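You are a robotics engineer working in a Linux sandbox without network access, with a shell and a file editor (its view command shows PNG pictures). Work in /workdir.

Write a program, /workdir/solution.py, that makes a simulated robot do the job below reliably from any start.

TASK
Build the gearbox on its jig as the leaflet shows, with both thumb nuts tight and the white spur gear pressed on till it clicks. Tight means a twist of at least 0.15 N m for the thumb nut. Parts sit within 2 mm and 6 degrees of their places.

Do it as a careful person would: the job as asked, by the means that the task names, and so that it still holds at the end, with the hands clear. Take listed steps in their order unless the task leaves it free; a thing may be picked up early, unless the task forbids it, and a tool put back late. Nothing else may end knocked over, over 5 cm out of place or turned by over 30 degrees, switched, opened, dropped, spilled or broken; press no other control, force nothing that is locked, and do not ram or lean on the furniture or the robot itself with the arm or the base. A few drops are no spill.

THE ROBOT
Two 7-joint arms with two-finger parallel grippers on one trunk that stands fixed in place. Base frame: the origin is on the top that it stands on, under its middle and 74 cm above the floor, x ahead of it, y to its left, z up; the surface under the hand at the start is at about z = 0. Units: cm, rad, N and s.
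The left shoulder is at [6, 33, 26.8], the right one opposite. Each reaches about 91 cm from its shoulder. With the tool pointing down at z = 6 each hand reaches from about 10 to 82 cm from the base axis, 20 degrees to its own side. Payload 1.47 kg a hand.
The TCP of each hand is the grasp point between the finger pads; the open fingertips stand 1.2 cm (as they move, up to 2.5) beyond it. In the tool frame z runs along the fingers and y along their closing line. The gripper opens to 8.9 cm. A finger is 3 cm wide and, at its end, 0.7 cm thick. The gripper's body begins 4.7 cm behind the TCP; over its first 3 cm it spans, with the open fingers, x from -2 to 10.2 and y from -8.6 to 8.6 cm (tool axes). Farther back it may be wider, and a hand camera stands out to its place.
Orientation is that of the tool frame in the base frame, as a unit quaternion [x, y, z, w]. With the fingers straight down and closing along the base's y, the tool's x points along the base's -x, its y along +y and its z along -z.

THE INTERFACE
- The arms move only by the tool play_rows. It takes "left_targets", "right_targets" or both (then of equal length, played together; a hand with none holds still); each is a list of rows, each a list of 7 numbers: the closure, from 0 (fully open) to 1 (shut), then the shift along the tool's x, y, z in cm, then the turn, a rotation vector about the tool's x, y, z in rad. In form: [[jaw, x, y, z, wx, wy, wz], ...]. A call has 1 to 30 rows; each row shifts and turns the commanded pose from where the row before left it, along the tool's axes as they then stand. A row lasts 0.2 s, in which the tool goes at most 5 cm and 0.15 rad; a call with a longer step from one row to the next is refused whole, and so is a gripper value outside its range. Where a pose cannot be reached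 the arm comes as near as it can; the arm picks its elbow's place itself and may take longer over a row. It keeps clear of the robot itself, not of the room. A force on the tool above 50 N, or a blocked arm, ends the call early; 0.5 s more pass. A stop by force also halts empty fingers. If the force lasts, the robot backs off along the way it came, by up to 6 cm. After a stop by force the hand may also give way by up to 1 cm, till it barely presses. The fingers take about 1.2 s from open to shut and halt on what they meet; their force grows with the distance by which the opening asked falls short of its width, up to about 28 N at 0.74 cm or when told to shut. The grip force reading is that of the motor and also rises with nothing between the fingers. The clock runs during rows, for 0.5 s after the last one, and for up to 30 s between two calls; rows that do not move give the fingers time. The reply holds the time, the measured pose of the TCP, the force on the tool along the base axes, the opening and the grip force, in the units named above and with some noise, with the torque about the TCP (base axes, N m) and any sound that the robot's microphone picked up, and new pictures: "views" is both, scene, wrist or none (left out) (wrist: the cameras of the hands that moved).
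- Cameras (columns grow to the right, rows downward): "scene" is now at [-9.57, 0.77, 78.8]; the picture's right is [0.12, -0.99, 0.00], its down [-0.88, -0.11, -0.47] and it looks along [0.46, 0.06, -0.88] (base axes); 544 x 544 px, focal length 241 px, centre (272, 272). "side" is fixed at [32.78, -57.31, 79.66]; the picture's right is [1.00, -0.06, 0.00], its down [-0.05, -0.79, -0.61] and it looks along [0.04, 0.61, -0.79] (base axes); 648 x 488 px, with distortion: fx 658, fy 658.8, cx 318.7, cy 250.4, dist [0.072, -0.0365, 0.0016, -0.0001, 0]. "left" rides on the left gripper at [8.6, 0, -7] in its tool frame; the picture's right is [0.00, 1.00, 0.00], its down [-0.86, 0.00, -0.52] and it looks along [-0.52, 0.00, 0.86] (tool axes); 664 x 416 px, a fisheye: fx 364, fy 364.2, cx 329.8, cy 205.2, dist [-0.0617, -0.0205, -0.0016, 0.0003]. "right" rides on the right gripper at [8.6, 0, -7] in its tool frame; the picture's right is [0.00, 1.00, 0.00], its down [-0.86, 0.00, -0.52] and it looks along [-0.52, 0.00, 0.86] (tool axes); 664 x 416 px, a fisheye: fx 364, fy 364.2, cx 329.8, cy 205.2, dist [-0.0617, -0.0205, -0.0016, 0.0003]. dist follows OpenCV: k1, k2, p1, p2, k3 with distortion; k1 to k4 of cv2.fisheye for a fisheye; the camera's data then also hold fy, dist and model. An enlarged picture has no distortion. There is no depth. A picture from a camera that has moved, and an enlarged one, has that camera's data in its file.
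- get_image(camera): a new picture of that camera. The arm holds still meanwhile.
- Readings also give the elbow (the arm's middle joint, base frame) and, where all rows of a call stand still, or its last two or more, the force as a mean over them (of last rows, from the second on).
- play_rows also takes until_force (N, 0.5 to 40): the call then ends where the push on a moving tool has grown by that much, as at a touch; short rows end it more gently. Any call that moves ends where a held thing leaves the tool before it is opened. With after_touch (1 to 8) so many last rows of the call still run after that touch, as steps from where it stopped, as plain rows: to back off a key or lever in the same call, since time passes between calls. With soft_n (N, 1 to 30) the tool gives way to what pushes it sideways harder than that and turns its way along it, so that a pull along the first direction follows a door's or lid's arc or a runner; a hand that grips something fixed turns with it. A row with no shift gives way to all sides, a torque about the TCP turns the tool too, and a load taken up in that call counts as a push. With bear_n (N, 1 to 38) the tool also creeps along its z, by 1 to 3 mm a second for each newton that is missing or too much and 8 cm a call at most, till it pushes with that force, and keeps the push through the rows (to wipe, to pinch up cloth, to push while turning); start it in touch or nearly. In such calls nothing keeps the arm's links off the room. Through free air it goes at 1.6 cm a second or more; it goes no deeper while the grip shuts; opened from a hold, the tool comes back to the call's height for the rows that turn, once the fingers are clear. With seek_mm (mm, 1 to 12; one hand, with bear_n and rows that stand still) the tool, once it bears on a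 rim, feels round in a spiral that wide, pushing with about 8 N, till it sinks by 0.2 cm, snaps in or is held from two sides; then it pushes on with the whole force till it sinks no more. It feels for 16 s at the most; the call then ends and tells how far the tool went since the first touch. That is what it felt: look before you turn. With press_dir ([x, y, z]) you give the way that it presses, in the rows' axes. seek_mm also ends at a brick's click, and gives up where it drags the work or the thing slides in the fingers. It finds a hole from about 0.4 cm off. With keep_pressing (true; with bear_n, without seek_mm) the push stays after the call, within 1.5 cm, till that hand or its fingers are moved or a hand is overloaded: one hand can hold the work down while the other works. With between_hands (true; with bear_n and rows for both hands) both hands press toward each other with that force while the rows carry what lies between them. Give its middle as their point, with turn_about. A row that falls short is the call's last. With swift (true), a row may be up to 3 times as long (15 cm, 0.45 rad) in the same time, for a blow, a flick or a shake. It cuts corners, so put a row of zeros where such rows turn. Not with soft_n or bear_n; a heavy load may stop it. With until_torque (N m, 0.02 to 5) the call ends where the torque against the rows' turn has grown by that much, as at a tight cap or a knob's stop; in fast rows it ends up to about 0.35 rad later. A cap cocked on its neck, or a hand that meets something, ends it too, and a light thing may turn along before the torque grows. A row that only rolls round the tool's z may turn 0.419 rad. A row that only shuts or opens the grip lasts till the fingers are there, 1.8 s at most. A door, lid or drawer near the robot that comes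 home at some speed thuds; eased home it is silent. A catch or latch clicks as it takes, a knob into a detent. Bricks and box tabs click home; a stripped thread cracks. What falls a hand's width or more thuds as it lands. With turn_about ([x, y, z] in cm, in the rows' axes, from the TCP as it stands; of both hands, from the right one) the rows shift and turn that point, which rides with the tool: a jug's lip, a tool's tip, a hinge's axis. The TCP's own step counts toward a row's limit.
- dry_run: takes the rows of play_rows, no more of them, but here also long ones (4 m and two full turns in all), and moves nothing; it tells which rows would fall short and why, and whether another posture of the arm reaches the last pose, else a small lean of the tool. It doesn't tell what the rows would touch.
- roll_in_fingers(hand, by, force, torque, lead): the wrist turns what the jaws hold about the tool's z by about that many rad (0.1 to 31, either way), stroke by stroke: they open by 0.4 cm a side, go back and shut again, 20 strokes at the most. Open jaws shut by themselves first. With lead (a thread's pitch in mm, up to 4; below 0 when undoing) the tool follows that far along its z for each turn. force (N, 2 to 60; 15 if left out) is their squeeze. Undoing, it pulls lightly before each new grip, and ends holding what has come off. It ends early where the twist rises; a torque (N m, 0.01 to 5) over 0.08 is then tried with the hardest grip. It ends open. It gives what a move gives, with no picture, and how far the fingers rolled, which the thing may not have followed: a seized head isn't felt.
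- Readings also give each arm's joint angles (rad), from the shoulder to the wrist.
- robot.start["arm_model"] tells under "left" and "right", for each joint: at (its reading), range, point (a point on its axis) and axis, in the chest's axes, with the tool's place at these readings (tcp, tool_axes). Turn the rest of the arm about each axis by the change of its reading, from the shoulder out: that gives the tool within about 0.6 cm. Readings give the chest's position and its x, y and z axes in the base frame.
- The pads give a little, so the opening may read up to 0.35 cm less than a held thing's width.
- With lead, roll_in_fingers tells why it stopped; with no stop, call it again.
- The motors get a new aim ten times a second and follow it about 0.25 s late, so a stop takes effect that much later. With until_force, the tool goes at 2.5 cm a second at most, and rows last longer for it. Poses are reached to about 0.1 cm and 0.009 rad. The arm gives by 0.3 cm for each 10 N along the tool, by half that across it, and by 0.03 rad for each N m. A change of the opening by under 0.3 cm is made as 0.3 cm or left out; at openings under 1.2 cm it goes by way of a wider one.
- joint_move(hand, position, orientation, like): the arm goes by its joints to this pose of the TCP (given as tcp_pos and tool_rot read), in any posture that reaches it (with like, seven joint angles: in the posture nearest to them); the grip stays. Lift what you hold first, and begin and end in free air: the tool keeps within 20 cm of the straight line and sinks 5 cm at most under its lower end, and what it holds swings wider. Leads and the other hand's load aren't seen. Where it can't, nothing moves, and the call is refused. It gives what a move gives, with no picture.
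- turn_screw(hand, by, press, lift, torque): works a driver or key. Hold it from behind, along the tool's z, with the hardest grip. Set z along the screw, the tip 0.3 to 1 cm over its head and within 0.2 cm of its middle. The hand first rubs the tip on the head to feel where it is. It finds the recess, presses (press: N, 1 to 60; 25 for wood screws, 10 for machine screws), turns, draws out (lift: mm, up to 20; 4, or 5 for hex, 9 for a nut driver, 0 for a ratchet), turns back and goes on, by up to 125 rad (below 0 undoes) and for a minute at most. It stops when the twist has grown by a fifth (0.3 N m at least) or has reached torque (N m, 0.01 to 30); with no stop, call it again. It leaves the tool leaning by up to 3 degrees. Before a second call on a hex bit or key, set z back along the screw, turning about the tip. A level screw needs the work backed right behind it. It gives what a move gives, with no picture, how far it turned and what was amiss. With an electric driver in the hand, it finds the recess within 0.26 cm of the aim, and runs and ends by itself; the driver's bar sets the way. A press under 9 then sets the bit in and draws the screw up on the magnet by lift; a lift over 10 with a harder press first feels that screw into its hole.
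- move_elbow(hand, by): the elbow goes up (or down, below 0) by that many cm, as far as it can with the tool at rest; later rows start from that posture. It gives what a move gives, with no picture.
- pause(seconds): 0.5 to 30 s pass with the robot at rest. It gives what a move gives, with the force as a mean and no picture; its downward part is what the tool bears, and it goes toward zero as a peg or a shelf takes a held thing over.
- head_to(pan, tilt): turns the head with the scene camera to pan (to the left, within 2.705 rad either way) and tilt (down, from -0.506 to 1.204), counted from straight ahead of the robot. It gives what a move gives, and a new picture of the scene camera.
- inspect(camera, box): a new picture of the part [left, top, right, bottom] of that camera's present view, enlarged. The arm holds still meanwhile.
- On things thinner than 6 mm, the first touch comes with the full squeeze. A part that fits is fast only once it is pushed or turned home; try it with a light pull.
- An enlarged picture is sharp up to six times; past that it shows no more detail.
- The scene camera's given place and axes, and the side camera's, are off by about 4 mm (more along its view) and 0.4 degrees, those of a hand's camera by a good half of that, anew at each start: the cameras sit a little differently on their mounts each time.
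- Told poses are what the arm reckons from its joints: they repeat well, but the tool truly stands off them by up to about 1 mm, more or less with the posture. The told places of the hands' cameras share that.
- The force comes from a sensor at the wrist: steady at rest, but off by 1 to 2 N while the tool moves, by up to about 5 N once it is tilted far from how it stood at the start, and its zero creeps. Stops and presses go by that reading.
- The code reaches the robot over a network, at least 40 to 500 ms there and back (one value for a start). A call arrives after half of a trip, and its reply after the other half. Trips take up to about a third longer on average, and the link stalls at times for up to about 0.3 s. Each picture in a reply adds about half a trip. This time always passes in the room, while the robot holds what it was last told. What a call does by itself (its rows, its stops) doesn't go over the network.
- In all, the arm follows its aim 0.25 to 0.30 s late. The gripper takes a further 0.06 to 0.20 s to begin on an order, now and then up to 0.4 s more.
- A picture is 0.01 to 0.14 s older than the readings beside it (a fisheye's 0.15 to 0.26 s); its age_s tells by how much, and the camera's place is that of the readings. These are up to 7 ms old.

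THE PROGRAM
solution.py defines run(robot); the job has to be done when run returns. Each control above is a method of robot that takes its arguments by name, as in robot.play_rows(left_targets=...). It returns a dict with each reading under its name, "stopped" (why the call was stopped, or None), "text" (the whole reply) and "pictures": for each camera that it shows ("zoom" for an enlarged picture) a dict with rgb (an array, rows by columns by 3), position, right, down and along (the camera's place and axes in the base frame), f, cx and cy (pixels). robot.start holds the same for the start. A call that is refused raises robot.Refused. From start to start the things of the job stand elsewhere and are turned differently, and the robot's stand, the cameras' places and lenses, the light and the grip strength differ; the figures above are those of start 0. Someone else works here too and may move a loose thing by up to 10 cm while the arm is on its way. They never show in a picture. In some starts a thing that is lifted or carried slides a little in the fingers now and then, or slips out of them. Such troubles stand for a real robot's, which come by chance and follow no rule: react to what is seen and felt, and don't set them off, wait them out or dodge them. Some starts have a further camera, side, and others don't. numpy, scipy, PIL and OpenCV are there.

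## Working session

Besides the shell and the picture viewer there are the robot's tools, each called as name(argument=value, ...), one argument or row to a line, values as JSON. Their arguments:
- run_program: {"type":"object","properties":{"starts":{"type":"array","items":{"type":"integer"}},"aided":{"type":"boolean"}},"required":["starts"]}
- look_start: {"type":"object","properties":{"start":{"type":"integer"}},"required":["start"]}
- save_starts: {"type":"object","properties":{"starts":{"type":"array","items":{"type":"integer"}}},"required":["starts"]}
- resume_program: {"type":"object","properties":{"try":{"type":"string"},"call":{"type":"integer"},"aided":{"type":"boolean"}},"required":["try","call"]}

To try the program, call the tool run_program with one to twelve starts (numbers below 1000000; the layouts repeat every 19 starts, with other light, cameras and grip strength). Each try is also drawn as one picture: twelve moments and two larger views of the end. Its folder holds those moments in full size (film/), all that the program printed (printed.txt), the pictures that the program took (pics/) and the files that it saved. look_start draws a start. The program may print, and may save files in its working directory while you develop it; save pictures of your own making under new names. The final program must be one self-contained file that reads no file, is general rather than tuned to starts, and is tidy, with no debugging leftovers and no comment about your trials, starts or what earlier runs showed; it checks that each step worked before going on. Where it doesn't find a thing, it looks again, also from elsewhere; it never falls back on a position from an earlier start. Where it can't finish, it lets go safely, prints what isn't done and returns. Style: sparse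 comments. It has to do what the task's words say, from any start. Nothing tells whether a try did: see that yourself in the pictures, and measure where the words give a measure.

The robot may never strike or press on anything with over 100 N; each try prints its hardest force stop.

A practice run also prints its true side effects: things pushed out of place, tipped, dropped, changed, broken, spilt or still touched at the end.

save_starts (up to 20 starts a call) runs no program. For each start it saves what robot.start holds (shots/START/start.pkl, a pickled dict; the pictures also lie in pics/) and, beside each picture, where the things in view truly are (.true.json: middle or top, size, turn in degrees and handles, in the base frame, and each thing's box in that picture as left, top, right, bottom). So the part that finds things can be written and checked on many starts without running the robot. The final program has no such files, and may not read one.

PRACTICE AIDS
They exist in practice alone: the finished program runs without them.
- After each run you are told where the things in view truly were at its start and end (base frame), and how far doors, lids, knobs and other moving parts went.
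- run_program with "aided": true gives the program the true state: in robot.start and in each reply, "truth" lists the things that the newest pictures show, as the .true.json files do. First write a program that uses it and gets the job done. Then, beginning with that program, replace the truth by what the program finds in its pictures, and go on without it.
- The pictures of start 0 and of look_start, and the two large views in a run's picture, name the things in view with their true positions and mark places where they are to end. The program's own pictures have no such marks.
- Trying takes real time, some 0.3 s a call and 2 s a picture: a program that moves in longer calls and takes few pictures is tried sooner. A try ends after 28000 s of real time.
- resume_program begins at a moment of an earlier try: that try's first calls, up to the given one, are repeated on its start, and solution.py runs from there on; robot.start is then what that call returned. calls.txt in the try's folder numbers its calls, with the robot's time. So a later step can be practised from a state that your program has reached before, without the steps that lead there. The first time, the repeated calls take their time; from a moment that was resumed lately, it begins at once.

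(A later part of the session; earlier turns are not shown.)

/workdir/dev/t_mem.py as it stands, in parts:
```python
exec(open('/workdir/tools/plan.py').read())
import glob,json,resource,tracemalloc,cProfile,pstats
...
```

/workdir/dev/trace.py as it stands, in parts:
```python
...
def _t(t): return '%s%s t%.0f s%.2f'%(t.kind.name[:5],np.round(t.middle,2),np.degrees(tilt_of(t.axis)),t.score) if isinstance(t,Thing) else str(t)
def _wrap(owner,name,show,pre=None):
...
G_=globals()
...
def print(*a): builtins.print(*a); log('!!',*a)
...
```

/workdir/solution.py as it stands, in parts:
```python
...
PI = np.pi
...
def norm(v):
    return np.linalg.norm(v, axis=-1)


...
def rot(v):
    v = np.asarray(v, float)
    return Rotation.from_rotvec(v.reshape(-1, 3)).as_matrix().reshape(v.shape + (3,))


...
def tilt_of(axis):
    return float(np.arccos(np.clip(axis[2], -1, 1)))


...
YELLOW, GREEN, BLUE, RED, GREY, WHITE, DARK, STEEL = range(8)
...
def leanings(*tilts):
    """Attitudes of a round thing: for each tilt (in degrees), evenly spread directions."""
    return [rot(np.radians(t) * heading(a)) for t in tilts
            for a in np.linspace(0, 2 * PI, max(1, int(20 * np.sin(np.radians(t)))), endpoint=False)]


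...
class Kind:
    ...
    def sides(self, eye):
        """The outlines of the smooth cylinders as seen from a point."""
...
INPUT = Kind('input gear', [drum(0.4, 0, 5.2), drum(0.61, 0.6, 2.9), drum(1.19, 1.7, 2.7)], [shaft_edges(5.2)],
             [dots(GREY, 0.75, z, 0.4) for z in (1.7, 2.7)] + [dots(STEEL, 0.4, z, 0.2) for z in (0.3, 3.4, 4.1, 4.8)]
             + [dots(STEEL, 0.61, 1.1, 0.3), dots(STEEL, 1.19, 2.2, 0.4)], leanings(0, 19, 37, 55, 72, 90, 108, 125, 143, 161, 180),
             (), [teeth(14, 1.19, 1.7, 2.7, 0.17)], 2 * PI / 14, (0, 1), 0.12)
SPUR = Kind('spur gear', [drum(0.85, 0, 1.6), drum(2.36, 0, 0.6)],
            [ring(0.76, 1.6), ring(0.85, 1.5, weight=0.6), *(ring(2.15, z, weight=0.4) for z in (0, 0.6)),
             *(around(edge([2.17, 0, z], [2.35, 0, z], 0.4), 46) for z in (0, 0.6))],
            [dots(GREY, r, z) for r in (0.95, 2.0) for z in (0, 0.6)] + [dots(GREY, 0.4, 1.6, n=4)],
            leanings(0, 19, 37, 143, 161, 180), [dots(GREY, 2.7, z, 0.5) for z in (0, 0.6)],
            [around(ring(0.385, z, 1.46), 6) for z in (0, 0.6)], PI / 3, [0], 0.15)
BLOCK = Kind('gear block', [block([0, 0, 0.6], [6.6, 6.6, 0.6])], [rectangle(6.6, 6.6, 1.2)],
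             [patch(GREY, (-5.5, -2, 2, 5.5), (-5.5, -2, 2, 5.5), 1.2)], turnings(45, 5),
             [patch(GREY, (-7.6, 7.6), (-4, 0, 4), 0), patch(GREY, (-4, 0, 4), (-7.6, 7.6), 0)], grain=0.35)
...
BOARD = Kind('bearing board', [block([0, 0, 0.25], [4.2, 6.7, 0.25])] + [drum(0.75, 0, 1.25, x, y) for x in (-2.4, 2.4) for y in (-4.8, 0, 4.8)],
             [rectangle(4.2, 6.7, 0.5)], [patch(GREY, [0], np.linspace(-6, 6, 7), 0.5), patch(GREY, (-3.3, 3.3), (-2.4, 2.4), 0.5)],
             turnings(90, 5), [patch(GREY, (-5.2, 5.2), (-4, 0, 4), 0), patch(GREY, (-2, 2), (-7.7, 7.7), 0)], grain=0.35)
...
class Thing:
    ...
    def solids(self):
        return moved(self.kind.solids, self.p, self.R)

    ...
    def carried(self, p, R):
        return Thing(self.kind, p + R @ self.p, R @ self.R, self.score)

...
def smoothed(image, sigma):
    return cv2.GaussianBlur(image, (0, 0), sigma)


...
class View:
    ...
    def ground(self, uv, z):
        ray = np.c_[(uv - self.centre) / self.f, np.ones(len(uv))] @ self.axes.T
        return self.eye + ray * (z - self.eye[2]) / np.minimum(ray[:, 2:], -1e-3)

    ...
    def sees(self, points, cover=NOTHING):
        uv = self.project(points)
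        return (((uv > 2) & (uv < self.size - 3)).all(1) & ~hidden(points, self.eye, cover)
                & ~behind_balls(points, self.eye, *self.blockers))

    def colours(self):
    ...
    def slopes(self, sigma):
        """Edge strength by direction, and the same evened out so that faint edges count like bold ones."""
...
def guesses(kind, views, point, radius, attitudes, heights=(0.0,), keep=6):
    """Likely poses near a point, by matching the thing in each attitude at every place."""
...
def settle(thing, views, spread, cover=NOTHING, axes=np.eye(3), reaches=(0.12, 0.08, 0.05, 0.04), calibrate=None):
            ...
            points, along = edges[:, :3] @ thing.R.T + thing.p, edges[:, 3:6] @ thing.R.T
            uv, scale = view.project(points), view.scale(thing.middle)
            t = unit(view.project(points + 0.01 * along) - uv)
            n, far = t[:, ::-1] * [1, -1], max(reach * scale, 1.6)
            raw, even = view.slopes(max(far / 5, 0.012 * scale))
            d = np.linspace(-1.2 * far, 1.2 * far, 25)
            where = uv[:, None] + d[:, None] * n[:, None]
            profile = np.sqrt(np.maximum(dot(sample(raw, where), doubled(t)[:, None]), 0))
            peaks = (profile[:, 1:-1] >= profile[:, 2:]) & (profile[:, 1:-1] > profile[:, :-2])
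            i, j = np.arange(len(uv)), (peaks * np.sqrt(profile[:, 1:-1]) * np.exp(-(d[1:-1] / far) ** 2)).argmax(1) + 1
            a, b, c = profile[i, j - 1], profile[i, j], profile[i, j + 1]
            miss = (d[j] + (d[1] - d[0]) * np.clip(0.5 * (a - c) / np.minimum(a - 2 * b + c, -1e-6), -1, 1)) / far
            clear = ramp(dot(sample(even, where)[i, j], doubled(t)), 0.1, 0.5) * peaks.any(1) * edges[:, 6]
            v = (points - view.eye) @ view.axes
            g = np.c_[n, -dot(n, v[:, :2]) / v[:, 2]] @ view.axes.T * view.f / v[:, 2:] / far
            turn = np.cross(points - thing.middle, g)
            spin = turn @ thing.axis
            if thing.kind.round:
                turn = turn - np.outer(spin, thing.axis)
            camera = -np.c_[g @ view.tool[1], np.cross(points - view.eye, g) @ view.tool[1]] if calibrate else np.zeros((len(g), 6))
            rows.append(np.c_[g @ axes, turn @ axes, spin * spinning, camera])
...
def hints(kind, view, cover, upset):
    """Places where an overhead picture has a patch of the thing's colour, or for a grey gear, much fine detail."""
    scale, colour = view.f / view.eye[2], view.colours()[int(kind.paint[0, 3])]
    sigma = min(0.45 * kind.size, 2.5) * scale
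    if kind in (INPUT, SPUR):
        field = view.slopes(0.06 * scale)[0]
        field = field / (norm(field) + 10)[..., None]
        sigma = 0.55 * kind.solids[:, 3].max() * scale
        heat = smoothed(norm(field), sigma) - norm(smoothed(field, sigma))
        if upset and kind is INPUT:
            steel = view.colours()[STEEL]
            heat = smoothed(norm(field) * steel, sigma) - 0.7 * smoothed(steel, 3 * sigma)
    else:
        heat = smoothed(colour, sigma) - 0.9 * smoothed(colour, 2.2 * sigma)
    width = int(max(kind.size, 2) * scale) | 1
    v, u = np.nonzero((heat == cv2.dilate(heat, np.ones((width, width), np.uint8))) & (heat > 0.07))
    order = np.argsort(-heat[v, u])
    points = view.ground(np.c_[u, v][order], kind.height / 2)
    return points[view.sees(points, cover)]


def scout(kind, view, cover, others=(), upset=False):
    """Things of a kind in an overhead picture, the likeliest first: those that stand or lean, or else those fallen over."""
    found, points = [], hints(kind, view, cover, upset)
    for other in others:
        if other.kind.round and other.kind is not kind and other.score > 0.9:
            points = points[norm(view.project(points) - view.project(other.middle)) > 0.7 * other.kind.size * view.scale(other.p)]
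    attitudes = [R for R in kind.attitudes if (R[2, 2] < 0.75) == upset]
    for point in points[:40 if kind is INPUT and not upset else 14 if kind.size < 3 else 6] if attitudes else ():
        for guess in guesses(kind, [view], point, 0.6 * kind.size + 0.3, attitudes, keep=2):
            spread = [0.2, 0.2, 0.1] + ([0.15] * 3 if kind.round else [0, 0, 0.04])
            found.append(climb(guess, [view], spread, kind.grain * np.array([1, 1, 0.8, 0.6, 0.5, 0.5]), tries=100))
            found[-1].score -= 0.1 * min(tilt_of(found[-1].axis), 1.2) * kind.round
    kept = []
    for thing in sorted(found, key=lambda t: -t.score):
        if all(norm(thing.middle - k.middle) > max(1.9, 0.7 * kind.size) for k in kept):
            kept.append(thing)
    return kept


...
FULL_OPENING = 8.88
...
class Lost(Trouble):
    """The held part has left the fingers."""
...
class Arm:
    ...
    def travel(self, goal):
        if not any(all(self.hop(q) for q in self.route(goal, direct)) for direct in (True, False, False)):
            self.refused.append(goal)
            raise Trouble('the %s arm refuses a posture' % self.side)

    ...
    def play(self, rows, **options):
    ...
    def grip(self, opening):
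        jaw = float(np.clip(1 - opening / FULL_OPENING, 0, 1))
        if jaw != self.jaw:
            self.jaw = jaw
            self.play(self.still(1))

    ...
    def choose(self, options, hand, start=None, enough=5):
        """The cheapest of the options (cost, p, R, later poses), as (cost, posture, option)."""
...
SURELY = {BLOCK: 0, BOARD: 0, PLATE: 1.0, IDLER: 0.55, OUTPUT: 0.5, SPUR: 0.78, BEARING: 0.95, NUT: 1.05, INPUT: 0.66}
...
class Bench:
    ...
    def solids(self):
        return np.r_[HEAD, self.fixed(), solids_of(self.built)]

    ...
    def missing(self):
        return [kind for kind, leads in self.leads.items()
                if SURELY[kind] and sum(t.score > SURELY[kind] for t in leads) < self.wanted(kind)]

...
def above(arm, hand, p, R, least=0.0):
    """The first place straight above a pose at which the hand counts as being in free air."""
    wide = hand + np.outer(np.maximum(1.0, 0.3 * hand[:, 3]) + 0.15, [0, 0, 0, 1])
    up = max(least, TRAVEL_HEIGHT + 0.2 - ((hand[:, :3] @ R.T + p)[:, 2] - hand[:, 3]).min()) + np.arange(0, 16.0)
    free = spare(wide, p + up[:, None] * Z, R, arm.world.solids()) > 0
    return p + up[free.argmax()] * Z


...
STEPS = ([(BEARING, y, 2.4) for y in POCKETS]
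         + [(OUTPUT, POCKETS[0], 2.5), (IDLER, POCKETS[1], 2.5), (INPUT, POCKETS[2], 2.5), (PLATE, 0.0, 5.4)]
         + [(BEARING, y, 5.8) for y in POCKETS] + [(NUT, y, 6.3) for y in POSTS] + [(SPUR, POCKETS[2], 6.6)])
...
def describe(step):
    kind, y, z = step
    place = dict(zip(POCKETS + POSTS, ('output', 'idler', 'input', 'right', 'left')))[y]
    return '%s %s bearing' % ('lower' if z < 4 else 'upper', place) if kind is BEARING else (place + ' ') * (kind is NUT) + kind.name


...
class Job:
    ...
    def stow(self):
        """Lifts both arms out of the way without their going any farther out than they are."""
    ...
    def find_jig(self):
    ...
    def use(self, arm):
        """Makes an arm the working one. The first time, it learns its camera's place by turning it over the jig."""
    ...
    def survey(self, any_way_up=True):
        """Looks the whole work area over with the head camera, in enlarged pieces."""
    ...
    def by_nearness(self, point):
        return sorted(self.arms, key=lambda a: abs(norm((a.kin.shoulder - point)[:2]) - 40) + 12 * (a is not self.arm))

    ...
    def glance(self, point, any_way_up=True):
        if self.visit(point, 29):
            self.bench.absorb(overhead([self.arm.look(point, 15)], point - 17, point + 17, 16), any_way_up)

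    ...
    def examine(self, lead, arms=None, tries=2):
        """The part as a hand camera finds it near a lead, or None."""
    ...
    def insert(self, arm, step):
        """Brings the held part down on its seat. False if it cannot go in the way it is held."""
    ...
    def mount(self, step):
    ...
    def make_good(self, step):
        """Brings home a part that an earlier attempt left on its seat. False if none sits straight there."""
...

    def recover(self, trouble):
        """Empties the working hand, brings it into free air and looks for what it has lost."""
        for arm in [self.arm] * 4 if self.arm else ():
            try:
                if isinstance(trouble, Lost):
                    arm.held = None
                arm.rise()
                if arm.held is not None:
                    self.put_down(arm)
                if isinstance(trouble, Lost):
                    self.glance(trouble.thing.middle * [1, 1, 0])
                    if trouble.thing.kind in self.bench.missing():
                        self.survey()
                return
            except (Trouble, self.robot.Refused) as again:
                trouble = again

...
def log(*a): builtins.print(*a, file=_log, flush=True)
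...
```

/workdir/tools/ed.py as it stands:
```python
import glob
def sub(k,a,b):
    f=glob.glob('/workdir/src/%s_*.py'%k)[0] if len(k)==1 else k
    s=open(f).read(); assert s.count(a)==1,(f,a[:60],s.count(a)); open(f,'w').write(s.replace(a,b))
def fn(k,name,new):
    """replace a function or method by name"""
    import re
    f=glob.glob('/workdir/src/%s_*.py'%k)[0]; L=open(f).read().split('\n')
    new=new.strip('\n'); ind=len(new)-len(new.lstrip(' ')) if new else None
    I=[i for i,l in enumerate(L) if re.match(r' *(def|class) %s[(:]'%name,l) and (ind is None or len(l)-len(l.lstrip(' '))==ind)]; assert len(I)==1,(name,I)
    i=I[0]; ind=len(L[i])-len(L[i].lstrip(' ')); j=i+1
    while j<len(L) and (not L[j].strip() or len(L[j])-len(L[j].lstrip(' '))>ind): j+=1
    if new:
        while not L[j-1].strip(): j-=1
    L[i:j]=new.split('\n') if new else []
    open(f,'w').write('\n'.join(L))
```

View /workdir/view/a.png

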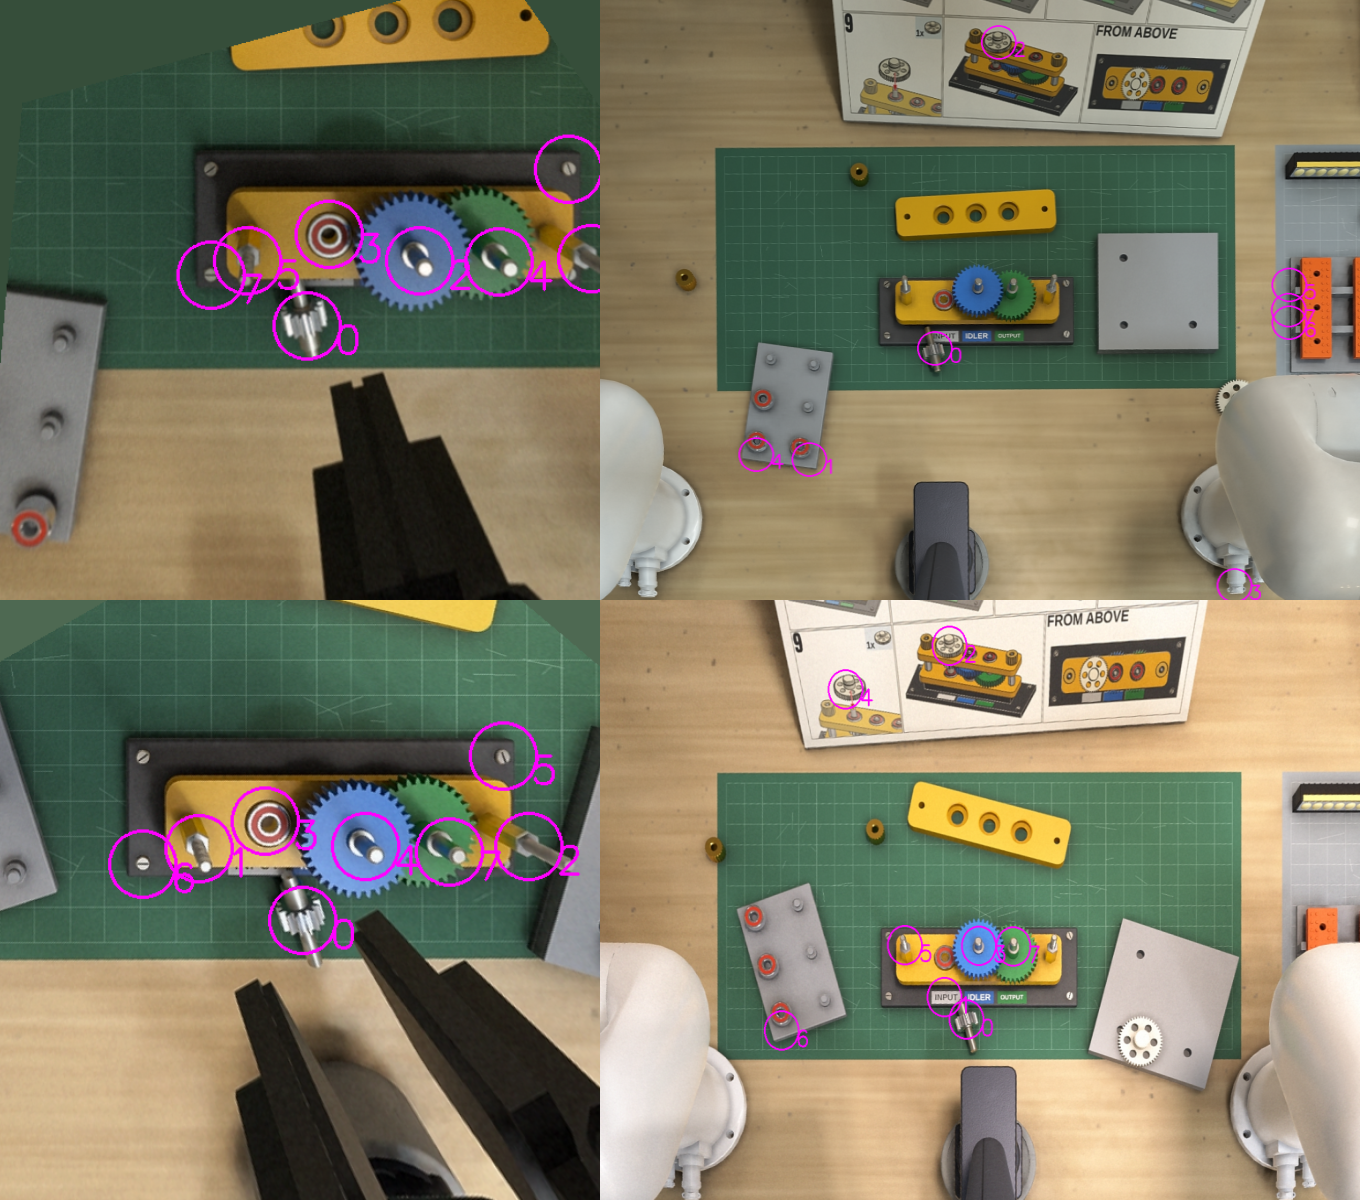

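```bash
cd /workdir; sed -n 256,272p runs/029_start14/log.txt | cut -c1-190; grep -B3 -h 'slipped out' runs/02[5-9]*/log.txt | grep -v 'pic\|^--\|^>' | cut -c1-60,61-75 | grep -A1 -B0 '\] t' | grep -B1 '!!' | grep -v '^--' | paste - - | cut -c1-140
```

```text
   [153] pic right take input[  9.5  -10.87   2.6 ] t0 s0.76
 sharpen: input[  9.18 -10.89   2.53] t0 s0.71 TRUE d[-0.02 -0.09 -0.07] t0 (0.6s)
> close [  9.49 -10.68   5.73]
   [154] t341 play_ r [  9.49 -10.71   5.75] f [ 0.2 -0.1  0.1] w 2.23 {'until_force': 4.5}
   [155] t343 play_ r [  9.49 -10.71   5.75] f [0.2 0.2 0.1] w 0.76 
   [156] t346 play_ r [  9.59 -10.69   8.73] f [ 0.1 -0.1 -0.6] w 0.76 {'until_force': 12}
   [157] t347 play_ r [  9.51 -10.64  12.81] f [ 0.1  0.2 -0.5] w 0.76 
> insert input gear
   [158] pic right insert input gear
 check_hold: in tool [ 0.87 -0.01  5.72] axis [-0.2   0.   -0.98] s0.58 TRUE d[0.07 0.   0.03] t0 (2.3s)
   [159] t350 jm r [29.8  -0.37 15.18] [ 0.76 -0.14  0.21  2.38  0.19  1.07  0.59] OFF [ 0.72 -0.01  0.16  2.26  0.15  1.05  0.64] stopped (right hand): the held thing left the tool; the com
   [160] t351 pause r [23.75 -1.39 15.82] f [ 0.2  0.  -0.1] w 0.0 {'seconds': 0.6}
!! input gear: the input gear slipped out
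> recover
   [161] t352 play_ r [23.75 -1.38 15.82] f [ 0.1 -0.1  0. ] w 0.0 
> glance [23.43 -1.48  0.  ]
   [162] t354 jm r [29.78  0.22 17.72] [ 0.72 -0.14  0.22  2.34  0.04  0.94  0.65]
   [92] t182 pause r [23.48 14.   10.36] f [ 0.2  0.1 -0.3] w 0.0 {'seconds	!! lower input bearing: the bearing slipped out
   [128] t263 pause r [29.49 -0.22 12.24] f [ 0.4 -0.4  0. ] w 0.0 {'second	!! lower input bearing: the bearing slipped out
   [97] t188 pause r [37.02  9.2  12.55] f [-0.3  0.3 -0.4] w 0.0 {'seconds	!! lower input bearing: the bearing slipped out
   [428] t1156 pause r [ 17.83 -32.96  66.08] f [-0.5  1.2 -0.5] w 5.71 {'s	!! spur gear: the spur gear slipped out
   [213] t607 pause r [ 17.69 -33.01  66.13] f [ 0.9 -0.4  0.2] w 2.2 {'sec	!! top plate: the top plate slipped out
   [404] t1067 pause r [36.78  3.48  9.78] f [1.  0.3 0.6] w 0.0 {'seconds'	!! upper input bearing: the bearing slipped out
   [160] t351 pause r [23.75 -1.39 15.82] f [ 0.2  0.  -0.1] w 0.0 {'second	!! input gear: the input gear slipped out
   [70] t146 pause r [19.52  0.83 12.08] f [ 0.5  0.4 -0.3] w 0.0 {'seconds	!! lower idler bearing: the bearing slipped out
   [185] t399 pause r [31.27  2.48  9.69] f [0.4 0.1 0.3] w 0.0 {'seconds':	!! top plate: the top plate slipped out
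   [88] t183 pause r [23.32 16.95 11.35] f [ 0.  -0.3 -0.5] w 0.0 {'seconds	!! lower input bearing: the bearing slipped out
   [243] t488 pause r [19.82 19.54 11.47] f [-0.7 -0.5 -0.7] w 0.0 {'second	!! upper idler bearing: the bearing slipped out
```

```bash
cd /workdir; grep -n 'locate: input' runs/029_start14/log.txt | awk '{for(i=1;i<=NF;i++) if($i ~ /^s0\./){s=substr($i,2); if(s>0.44) print}}' | cut -c1-110 | head -20; grep -h 'locate: input' runs/02[5-9]*/log.txt | grep -v 'd\[ *-\?[0-9]*[1-9][0-9]*\.' | cut -c1-100 | head -30
```

```text
251: locate: input[  9.19 -10.88   2.54] t1 s0.74 TRUE d[-0.01 -0.08 -0.06] t0 (3.3s)
301: locate: input[26.53  1.64 -0.77] t60 s0.48 TRUE d[ 1.73  0.74 -1.97] t90 (2.0s)
 locate: input[37.46 17.92  2.53] t0 s0.71 TRUE d[ 0.06  0.02 -0.07] t0 (2.8s)
 locate: input[49.08 11.35  2.57] t0 s0.73 TRUE d[-0.12 -0.05 -0.03] t0 (3.8s)
 locate: input[42.78 -0.23  1.99] t38 s0.63 TRUE d[-0.12  0.07 -0.31] t36 (2.3s)
 locate: input[ 41.29 -23.06   2.56] t1 s0.73 TRUE d[-0.01  0.04 -0.04] t0 (2.3s)
 locate: input[  9.23 -10.84   2.64] t1 s0.71 TRUE d[ 0.03 -0.04  0.04] t0 (5.7s)
 locate: input[7.51 4.03 2.55] t0 s0.69 TRUE d[ 0.01 -0.07 -0.05] t0 (2.4s)
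 locate: input[23.17 43.3   2.5 ] t1 s0.72 TRUE d[-0.03  0.1  -0.1 ] t0 (2.8s)
 locate: input[38.27  5.09  2.6 ] t0 s0.71 TRUE d[-0.03 -0.01 -0.  ] t0 (3.2s)
 locate: input[37.69  3.76  2.66] t0 s0.70 TRUE d[0.09 0.06 0.06] t0 (2.6s)
 locate: input[  9.19 -10.88   2.54] t1 s0.74 TRUE d[-0.01 -0.08 -0.06] t0 (3.3s)
 locate: input[25.06 14.08  2.19] t103 s0.38 TRUE d[ 0.26 13.18  0.99] t90 (4.0s)
 locate: input[25.27  0.55  1.35] t57 s0.31 TRUE d[ 0.47 -0.35  0.15] t90 (3.7s)
 locate: input[25.    0.99  0.88] t66 s0.36 TRUE d[ 0.2   0.09 -0.32] t90 (2.0s)
 locate: input[7.49 4.01 2.6 ] t0 s0.70 TRUE d[-0.01 -0.09 -0.  ] t0 (3.9s)
 locate: input[15.9   4.58  3.24] t0 s0.73 TRUE d[-0.2   0.08 -0.16] t0 (2.5s)
 locate: input[ 7.17 -6.85  2.44] t0 s0.71 TRUE d[-0.03  0.05 -0.16] t0 (3.1s)
```

```bash
cd /workdir; grep -B1 'locate: input' runs/029_start14/log.txt | grep -B1 'd\[ *-\?[0-2]\.[0-9]* *-\?[0-2]\.[0-9]* ' | cut -c1-110; grep -B1 'locate: input\|locate' runs/017_start3/log.txt | grep -B1 'input' | cut -c1-110 | head -30
```

```text
   [150] pic right take input[  9.5  -10.87   2.6 ] t0 s0.76
 locate: input[  9.19 -10.88   2.54] t1 s0.74 TRUE d[-0.01 -0.08 -0.06] t0 (3.3s)
--
   [182] pic right in_place input gear
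 locate: input[26.53  1.64 -0.77] t60 s0.48 TRUE d[ 1.73  0.74 -1.97] t90 (2.0s)
--
   [372] pic right in_place input gear
 locate: input[25.27  0.55  1.35] t57 s0.31 TRUE d[ 0.47 -0.35  0.15] t90 (3.7s)
--
   [441] pic right in_place input gear
 locate: input[26.94 -0.23  3.37] t81 s0.32 TRUE d[ 2.14 -1.13  2.17] t90 (1.8s)
--
   [485] pic right in_place input gear
 locate: input[25.    0.99  0.88] t66 s0.36 TRUE d[ 0.2   0.09 -0.32] t90 (2.0s)
--
   [725] pic right in_place input gear
 locate: input[26.4   0.66  2.68] t58 s0.27 TRUE d[ 1.6  -0.24  1.48] t90 (2.5s)
--
   [745] pic right in_place input gear
 locate: input[26.    0.75  2.18] t59 s0.30 TRUE d[ 1.2  -0.15  0.98] t90 (2.2s)
--
   [140] pic right take input[16.08  4.61  3.4 ] t0 s0.81
 locate: input[16.36  5.18  1.62] t62 s0.43 TRUE d[2.66 2.88 0.42] t90 (1.8s)
--
   [142] pic right take input[16.08  4.61  3.4 ] t0 s0.81
 locate: input[16.75  4.86  0.85] t105 s0.49 TRUE d[ 3.05  2.56 -0.35] t90 (1.8s)
--
   [162] pic right survey
 locate: input[19.11 11.42  1.59] t73 s0.41 TRUE d[5.41 9.12 0.39] t90 (1.3s)
--
   [164] pic right survey
 locate: input[18.65 11.91  1.67] t103 s0.40 TRUE d[4.95 9.61 0.47] t90 (2.4s)
--
   [166] pic right survey
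 locate: input[16.96  4.93  1.15] t110 s0.56 TRUE d[ 3.26  2.63 -0.05] t90 (2.2s)
--
   [168] pic right take input[16.96  4.93  1.15] t110 s2.00
 locate: input[17.07  5.31  1.47] t110 s0.56 TRUE d[3.37 3.01 0.27] t90 (1.3s)
--
   [171] pic right take input[17.07  5.31  1.47] t110 s2.00
 locate: input[16.96  5.18  1.22] t110 s0.53 TRUE d[3.26 2.88 0.02] t90 (1.1s)
--
   [174] pic right take input[16.96  5.18  1.22] t110 s2.00
 locate: input[16.89  5.17  1.06] t110 s0.51 TRUE d[ 3.19  2.87 -0.14] t90 (1.0s)
--
   [177] pic right take input[16.89  5.17  1.06] t110 s2.00
 locate: input[16.85  5.09  0.97] t110 s0.51 TRUE d[ 3.15  2.79 -0.23] t90 (1.0s)
--
   [180] pic right take input[16.85  5.09  0.97] t110 s2.00
 locate: input[16.5   5.94  2.21] t70 s0.46 TRUE d[2.8  3.64 1.01] t90 (1.7s)
```

```bash
cd /workdir; cat > /tmp/e.py <<'E'
import sys; sys.path.insert(0,'/workdir/tools')
from ed import *
fn('e','hints','''
def peaks(view, heat, kind, z, cover):
    """The places at which a map over an overhead picture is highest, and its values there."""
    width = int(max(kind.size, 2) * view.f / view.eye[2]) | 1
    v, u = np.nonzero((heat == cv2.dilate(heat, np.ones((width, width), np.uint8))) & (heat > 0.07))
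    order = np.argsort(-heat[v, u])
    points = view.ground(np.c_[u, v][order], z)
    seen = view.sees(points, cover)
    return points[seen], heat[v, u][order][seen]


def detail(view):
    field = view.slopes(0.06 * view.f / view.eye[2])[0]
    return field / (norm(field) + 10)[..., None]


def hints(kind, view, cover):
    """Places where an overhead picture has a patch of the thing's colour, or for a grey gear, much fine detail."""
    scale = view.f / view.eye[2]
    if kind in (INPUT, SPUR):
        field, sigma = detail(view), 0.55 * kind.solids[:, 3].max() * scale
        heat = smoothed(norm(field), sigma) - norm(smoothed(field, sigma))
    else:
        colour, sigma = view.colours()[int(kind.paint[0, 3])], min(0.45 * kind.size, 2.5) * scale
        heat = smoothed(colour, sigma) - 0.9 * smoothed(colour, 2.2 * sigma)
    return peaks(view, heat, kind, kind.height / 2, cover)[0]


def glints(view, cover):
    """Input gears that may lie on their sides. From afar, such a gear is little more than a patch of steel stripes."""
    steel, sigma = view.colours()[STEEL], 0.65 * view.f / view.eye[2]
    heat = smoothed(norm(detail(view)) * steel, sigma) - 0.7 * smoothed(steel, 3 * sigma)
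    found = []
    for point, value in list(zip(*peaks(view, heat, INPUT, 1.2, cover)))[:6]:
        R = guesses(INPUT, [view], point, 0.6, leanings(90), keep=1)[0].R
        found.append(Thing(INPUT, point - 2.2 * R[:, 2], R, 0.2 + value))
    return found
''')
sub('e','''    found, points = [], hints(kind, view, cover, upset)
''','''    if upset and kind is INPUT:
        return glints(view, cover)
    found, points = [], hints(kind, view, cover)
''')
sub('e','40 if kind is INPUT and not upset else','40 if kind is INPUT else')
sub('e','''            peaks = (profile''','''            crests = (profile''')
sub('e','(peaks * np.sqrt','(crests * np.sqrt')
sub('e','* peaks.any(1) *','* crests.any(1) *')
sub('i','''                    self.glance(trouble.thing.middle * [1, 1, 0])
                    if trouble.thing.kind in self.bench.missing():
                        self.survey()
''','''                    self.search_near(trouble.thing)
''')
sub('i','''    def recover(self, trouble):''','''    def search_near(self, lost):
        """Looks for a dropped part under where it fell, and failing that all over the bench."""
        bench, kind, point = self.bench, lost.kind, lost.middle * [1, 1, 0]
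        self.glance(point)
        doubtful = [t for t in bench.leads[kind] if t.score <= SURELY[kind] and norm(t.middle - point) < 9]
        for lead in sorted(doubtful, key=lambda t: 0.02 * norm(t.middle - point) - t.score)[:2]:
            if kind in bench.missing():
                self.examine(lead)
        if kind in bench.missing():
            self.survey()

    def recover(self, trouble):''')
E
python3 /tmp/e.py; cat >> dev/trace.py <<'E'
_wrap(Job,'search_near',None,lambda j,t:'search_near '+_t(t))
_after=Arm.after
def after_(s,r):
    if r['time']>G_.get('LIMIT',2600): raise SystemError('too long')
    return _after(s,r)
Arm.after=after_
E
cat > dev/drop.py <<'E'
LIMIT=2400
_insert=Job.insert
PLAN={}
def insert_(job,arm,step):
    b=job.bench; todo=PLAN.get(step[0])
    if todo and arm.hold==0 and tilt_of(-arm.held.axis)<0.9:
        where=todo.pop(0); rng=np.random.default_rng(len(todo)+int(b.jig.p[0]*7+b.jig.p[1]+99))
        for _ in range(20):
            p={'block':b.leads[BLOCK][0].middle,'board':b.leads[BOARD][0].middle,'jig':b.jig.p,'mid':(b.leads[BLOCK][0].middle+b.jig.p)/2,'wood':b.jig.p+[-13,-6*np.sign(b.jig.p[1]),0]}[where]*[1,1,0]+rng.uniform(-1,1,3)*[2.5,4,0]
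            hand=arm.hand(); opts=[(0,above(arm,hand,p+8*Z,R),R,()) for R in [rot(a*Z)@arm.R for a in np.arange(8)*PI/4]]
            q=arm.choose(opts,hand)[1]
            if q is not None: break
        arm.travel(q); t=arm.held.carried(arm.p,arm.R); arm.held=None; log('DROP',where,_t(t))
        arm.jaw=max(0,1-(arm.opening+1.2)/FULL_OPENING); arm.play([[arm.jaw,0.4,0.2,0,0,0,0]]*3+[[arm.jaw,-0.4,-0.2,0,0,0,0]]*3); arm.grip(0)
        raise Lost(t)
    return _insert(job,arm,step)
Job.insert=insert_
def _run(robot):
    global STEPS
    exec(DROPS,globals())
    job=Job(robot); job.stow(); job.find_jig()
    for arm in job.by_nearness(job.bench.jig.p):
        with suppress(Trouble): job.use(arm)
    job.survey(any_way_up=False)
    for step in STEPS:
        for _ in range(24):
            try:
                if not (job.begun is step and job.make_good(step)): job.mount(step)
                break
            except (Trouble, robot.Refused) as trouble:
                print('%s: %s' % (describe(step), trouble)); job.recover(trouble)
E
echo "DROPS='STEPS=[STEPS[2],STEPS[5]]; PLAN[INPUT]=[\"block\",\"wood\",\"jig\",\"board\"]'" > /tmp/d1.py; cat tools/build.sh; tools/build.sh dev/drop.py /tmp/d1.py; python3 -m pyflakes solution.py 2>/dev/null | head; python3 -c "import solution"
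```

```text
#!/bin/bash
# build.sh [final | extra files]
cd /workdir
if [ "$1" = final ]; then cat src/*.py > solution.py; else cat src/*.py dev/dbg.py dev/trace.py "$@" > solution.py; fi
python3 -m pyflakes solution.py 2>/dev/null | head; python3 -c "
import time; t=time.time(); s=open('/workdir/solution.py').read().replace(\"open('log.txt', 'w')\",'None'); exec(s); print('ok',len(s.split(chr(10))),'lines %.1fs'%(time.time()-t))"
ok 2179 lines 0.8s
!! ok 2179 lines 0.8s
```

run_program(
  starts=[0,14,3],
  aided=true,
)

```text
start 0: the program ran to its end; ended at 2402 s after 756 calls; force stops 0; side effects: gb input on the floor; picture: runs/030_start0/film.png
truly, at the start (base frame, cm): gearbox bearing middle [19.7, 23.8, 1.7], turned -77.0 degrees; gearbox bearing middle [24.4, 24.9, 1.7], turned -77.0 degrees; gearbox bearing middle [29.0, 26.0, 1.7], turned -77.0 degrees; gearbox bearing middle [20.8, 19.1, 1.7], turned -77.0 degrees; gearbox bearing middle [25.5, 20.2, 1.7], turned -77.0 degrees; gearbox bearing middle [30.2, 21.3, 1.7], turned -77.0 degrees; output gear middle [20.3, 3.3, 2.1], turned -2.0 degrees; idler gear middle [37.2, -3.7, 2.1], turned 74.0 degrees; input gear middle [37.4, 17.9, 2.6], turned -68.0 degrees; top plate middle [44.8, 1.7, 0.5], turned -106.0 degrees; thumb nut middle [44.9, 17.2, 0.6], turned -42.0 degrees; thumb nut middle [41.0, -20.5, 0.6], turned -2.0 degrees; spur gear middle [39.1, -19.0, 2.0], turned 19.0 degrees; gear block middle [30.8, -17.2, 0.6], turned -104.0 degrees; bearing board middle [24.9, 22.5, 0.8], turned -77.0 degrees; gearbox leaflet middle [62.4, 14.7, 13.3], turned -88.0 degrees
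truly, at the end (base frame, cm): gearbox bearing middle [19.7, 23.8, 1.7], turned -77.0 degrees; gearbox bearing middle [24.4, 24.9, 1.7], turned -77.0 degrees; gearbox bearing middle [29.0, 26.0, 1.7], turned -77.0 degrees; gearbox bearing middle [20.8, 19.1, 1.7], turned -77.0 degrees; gearbox bearing middle [29.5, 9.6, 2.8], turned -32.0 degrees; gearbox bearing middle [30.2, 21.3, 1.7], turned -77.0 degrees; output gear middle [20.3, 3.3, 2.1], turned -2.0 degrees; idler gear middle [37.2, -3.7, 2.1], turned 74.0 degrees; input gear middle [-18.5, -28.8, -72.8], turned -4.0 degrees; top plate middle [44.8, 1.7, 0.5], turned -106.0 degrees; thumb nut middle [44.9, 17.2, 0.6], turned -42.0 degrees; thumb nut middle [41.0, -20.5, 0.6], turned -2.0 degrees; spur gear middle [48.1, -15.3, 0.8], turned 30.0 degrees
input gear: the input gear slipped out
input gear: the input gear slipped out
input gear: the input gear slipped out
input gear: the input gear is not where it was
input gear: the input gear is not where it was
input gear: the input gear is not where it was
input gear: the input gear is not where it was
input gear: the input gear is not where it was
input gear: the input gear is not where it was
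input gear: the input gear is not where it was
input gear: the input gear is not where it was
input gear: the input gear is not where it was
, splits - 1)
                                                                        ~~~~~~~~^^^^^^^^^^^^^^^^^^
  File "solution.py", line 1005, in hop
    self.after(reply)
    ~~~~~~~~~~^^^^^^^
  File "solution.py", line 2144, in after_
    if r['time']>G_.get('LIMIT',2600): raise SystemError('too long')
                                       ^^^^^^^^^^^^^^^^^^^^^^^^^^^^^
SystemError: too long

start 14: the program ran to its end; ended at 780 s after 310 calls; force stops 0; side effects: none; picture: runs/030_start14/film.png
truly, at the start (base frame, cm): gearbox bearing middle [14.4, 20.1, 1.7], turned -98.0 degrees; gearbox bearing middle [19.1, 19.4, 1.7], turned -98.0 degrees; gearbox bearing middle [23.9, 18.7, 1.7], turned -98.0 degrees; gearbox bearing middle [13.7, 15.4, 1.7], turned -98.0 degrees; gearbox bearing middle [18.4, 14.7, 1.7], turned -98.0 degrees; gearbox bearing middle [23.2, 14.0, 1.7], turned -98.0 degrees; output gear middle [34.6, -2.6, 2.1], turned 175.0 degrees; idler gear middle [21.8, 3.3, 2.1], turned 75.0 degrees; input gear middle [9.2, -10.8, 2.6], turned -98.0 degrees; top plate middle [40.5, -4.0, 0.5], turned -87.0 degrees; thumb nut middle [33.2, 28.2, 0.6], turned -78.0 degrees; thumb nut middle [45.1, 8.9, 0.6], turned 59.0 degrees; spur gear middle [19.1, -33.0, 0.8], turned -112.0 degrees; gearbox leaflet middle [60.0, -10.8, 13.3], turned -93.0 degrees; gear block middle [31.3, -24.0, 0.6], turned -90.0 degrees; sand board middle [29.0, -41.1, 1.7], turned 0.0 degrees
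truly, at the end (base frame, cm): gearbox bearing middle [14.4, 20.1, 1.7], turned -98.0 degrees; gearbox bearing middle [19.1, 19.4, 1.7], turned -98.0 degrees; gearbox bearing middle [23.9, 18.7, 1.7], turned -98.0 degrees; gearbox bearing middle [13.7, 15.4, 1.7], turned -98.0 degrees; gearbox bearing middle [18.2, 14.3, 1.7], turned -93.0 degrees; gearbox bearing middle [29.5, -0.4, 2.8], turned -112.0 degrees; output gear middle [34.6, -2.6, 2.1], turned 175.0 degrees; idler gear middle [21.8, 3.3, 2.1], turned 75.0 degrees; input gear middle [29.5, -0.4, 5.1], turned -163.0 degrees; top plate middle [40.5, -4.0, 0.5], turned -87.0 degrees; thumb nut middle [33.2, 28.2, 0.6], turned -78.0 degrees; thumb nut middle [45.1, 8.9, 0.6], turned 59.0 degrees; spur gear middle [19.1, -33.0, 0.8], turned -112.0 degrees; bearing board middle [18.8, 17.1, 0.8], turned -98.0 degrees; gear block middle [31.3, -24.0, 0.6], turned -90.0 degrees; gearbox leaflet middle [60.0, -10.8, 13.3], turned -93.0 degrees
input gear: the input gear slipped out
input gear: the input gear slipped out
input gear: the input gear slipped out
input gear: the input gear slipped out
input gear: the input gear is not where it was
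input gear: the input gear had to be set down
input gear: the input gear had to be set down
input gear: the input gear is not where it was
input gear: the input gear had to be set down

start 3: the program ran to its end; ended at 2401 s after 735 calls; force stops 0; side effects: none; picture: runs/030_start3/film.png
truly, at the start (base frame, cm): gearbox bearing middle [14.7, 22.4, 1.7], turned -72.0 degrees; gearbox bearing middle [19.3, 23.9, 1.7], turned -72.0 degrees; gearbox bearing middle [23.8, 25.3, 1.7], turned -72.0 degrees; gearbox bearing middle [16.2, 17.9, 1.7], turned -72.0 degrees; gearbox bearing middle [20.7, 19.3, 1.7], turned -72.0 degrees; gearbox bearing middle [25.3, 20.8, 1.7], turned -72.0 degrees; output gear middle [13.6, -5.3, 2.1], turned -23.0 degrees; idler gear middle [24.6, -3.3, 2.1], turned -161.0 degrees; input gear middle [16.1, 4.5, 3.4], turned 6.0 degrees; top plate middle [33.3, -0.1, 0.5], turned -103.0 degrees; thumb nut middle [30.9, 30.0, 0.6], turned 0.0 degrees; thumb nut middle [32.6, 12.4, 0.6], turned -8.0 degrees; spur gear middle [12.0, -16.5, 2.0], turned 85.0 degrees; gearbox leaflet middle [51.7, -0.3, 13.3], turned -87.0 degrees; bearing board middle [20.0, 21.6, 0.8], turned -72.0 degrees; gear block middle [15.8, -19.2, 0.6], turned -106.0 degrees
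truly, at the end (base frame, cm): gearbox bearing middle [14.7, 22.4, 1.7], turned -72.0 degrees; gearbox bearing middle [19.3, 23.9, 1.7], turned -72.0 degrees; gearbox bearing middle [23.8, 25.3, 1.7], turned -72.0 degrees; gearbox bearing middle [19.5, 4.6, 2.8], turned -40.0 degrees; gearbox bearing middle [20.7, 19.3, 1.7], turned -72.0 degrees; gearbox bearing middle [25.3, 20.8, 1.7], turned -72.0 degrees; output gear middle [13.6, -5.3, 2.1], turned -23.0 degrees; idler gear middle [24.6, -3.3, 2.1], turned -161.0 degrees; input gear middle [7.7, -2.4, 1.4], turned -22.0 degrees; top plate middle [33.3, -0.1, 0.5], turned -103.0 degrees; thumb nut middle [30.9, 30.0, 0.6], turned 0.0 degrees; thumb nut middle [32.6, 12.4, 0.6], turned -8.0 degrees; spur gear middle [29.5, -21.0, 0.8], turned 121.0 degrees
input gear: the input gear slipped out
input gear: the input gear slipped out
input gear: the input gear is not where it was
input gear: no loose input gear was found
input gear: no loose input gear was found
^^^^
  File "solution.py", line 1016, in <genexpr>
    if all(self.hop(q) for q in path):
           ~~~~~~~~^^^
  File "solution.py", line 1005, in hop
    self.after(reply)
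    ~~~~~~~~~~^^^^^^^
  File "solution.py", line 2144, in after_
    if r['time']>G_.get('LIMIT',2600): raise SystemError('too long')
                                       ^^^^^^^^^^^^^^^^^^^^^^^^^^^^^
SystemError: too long
```

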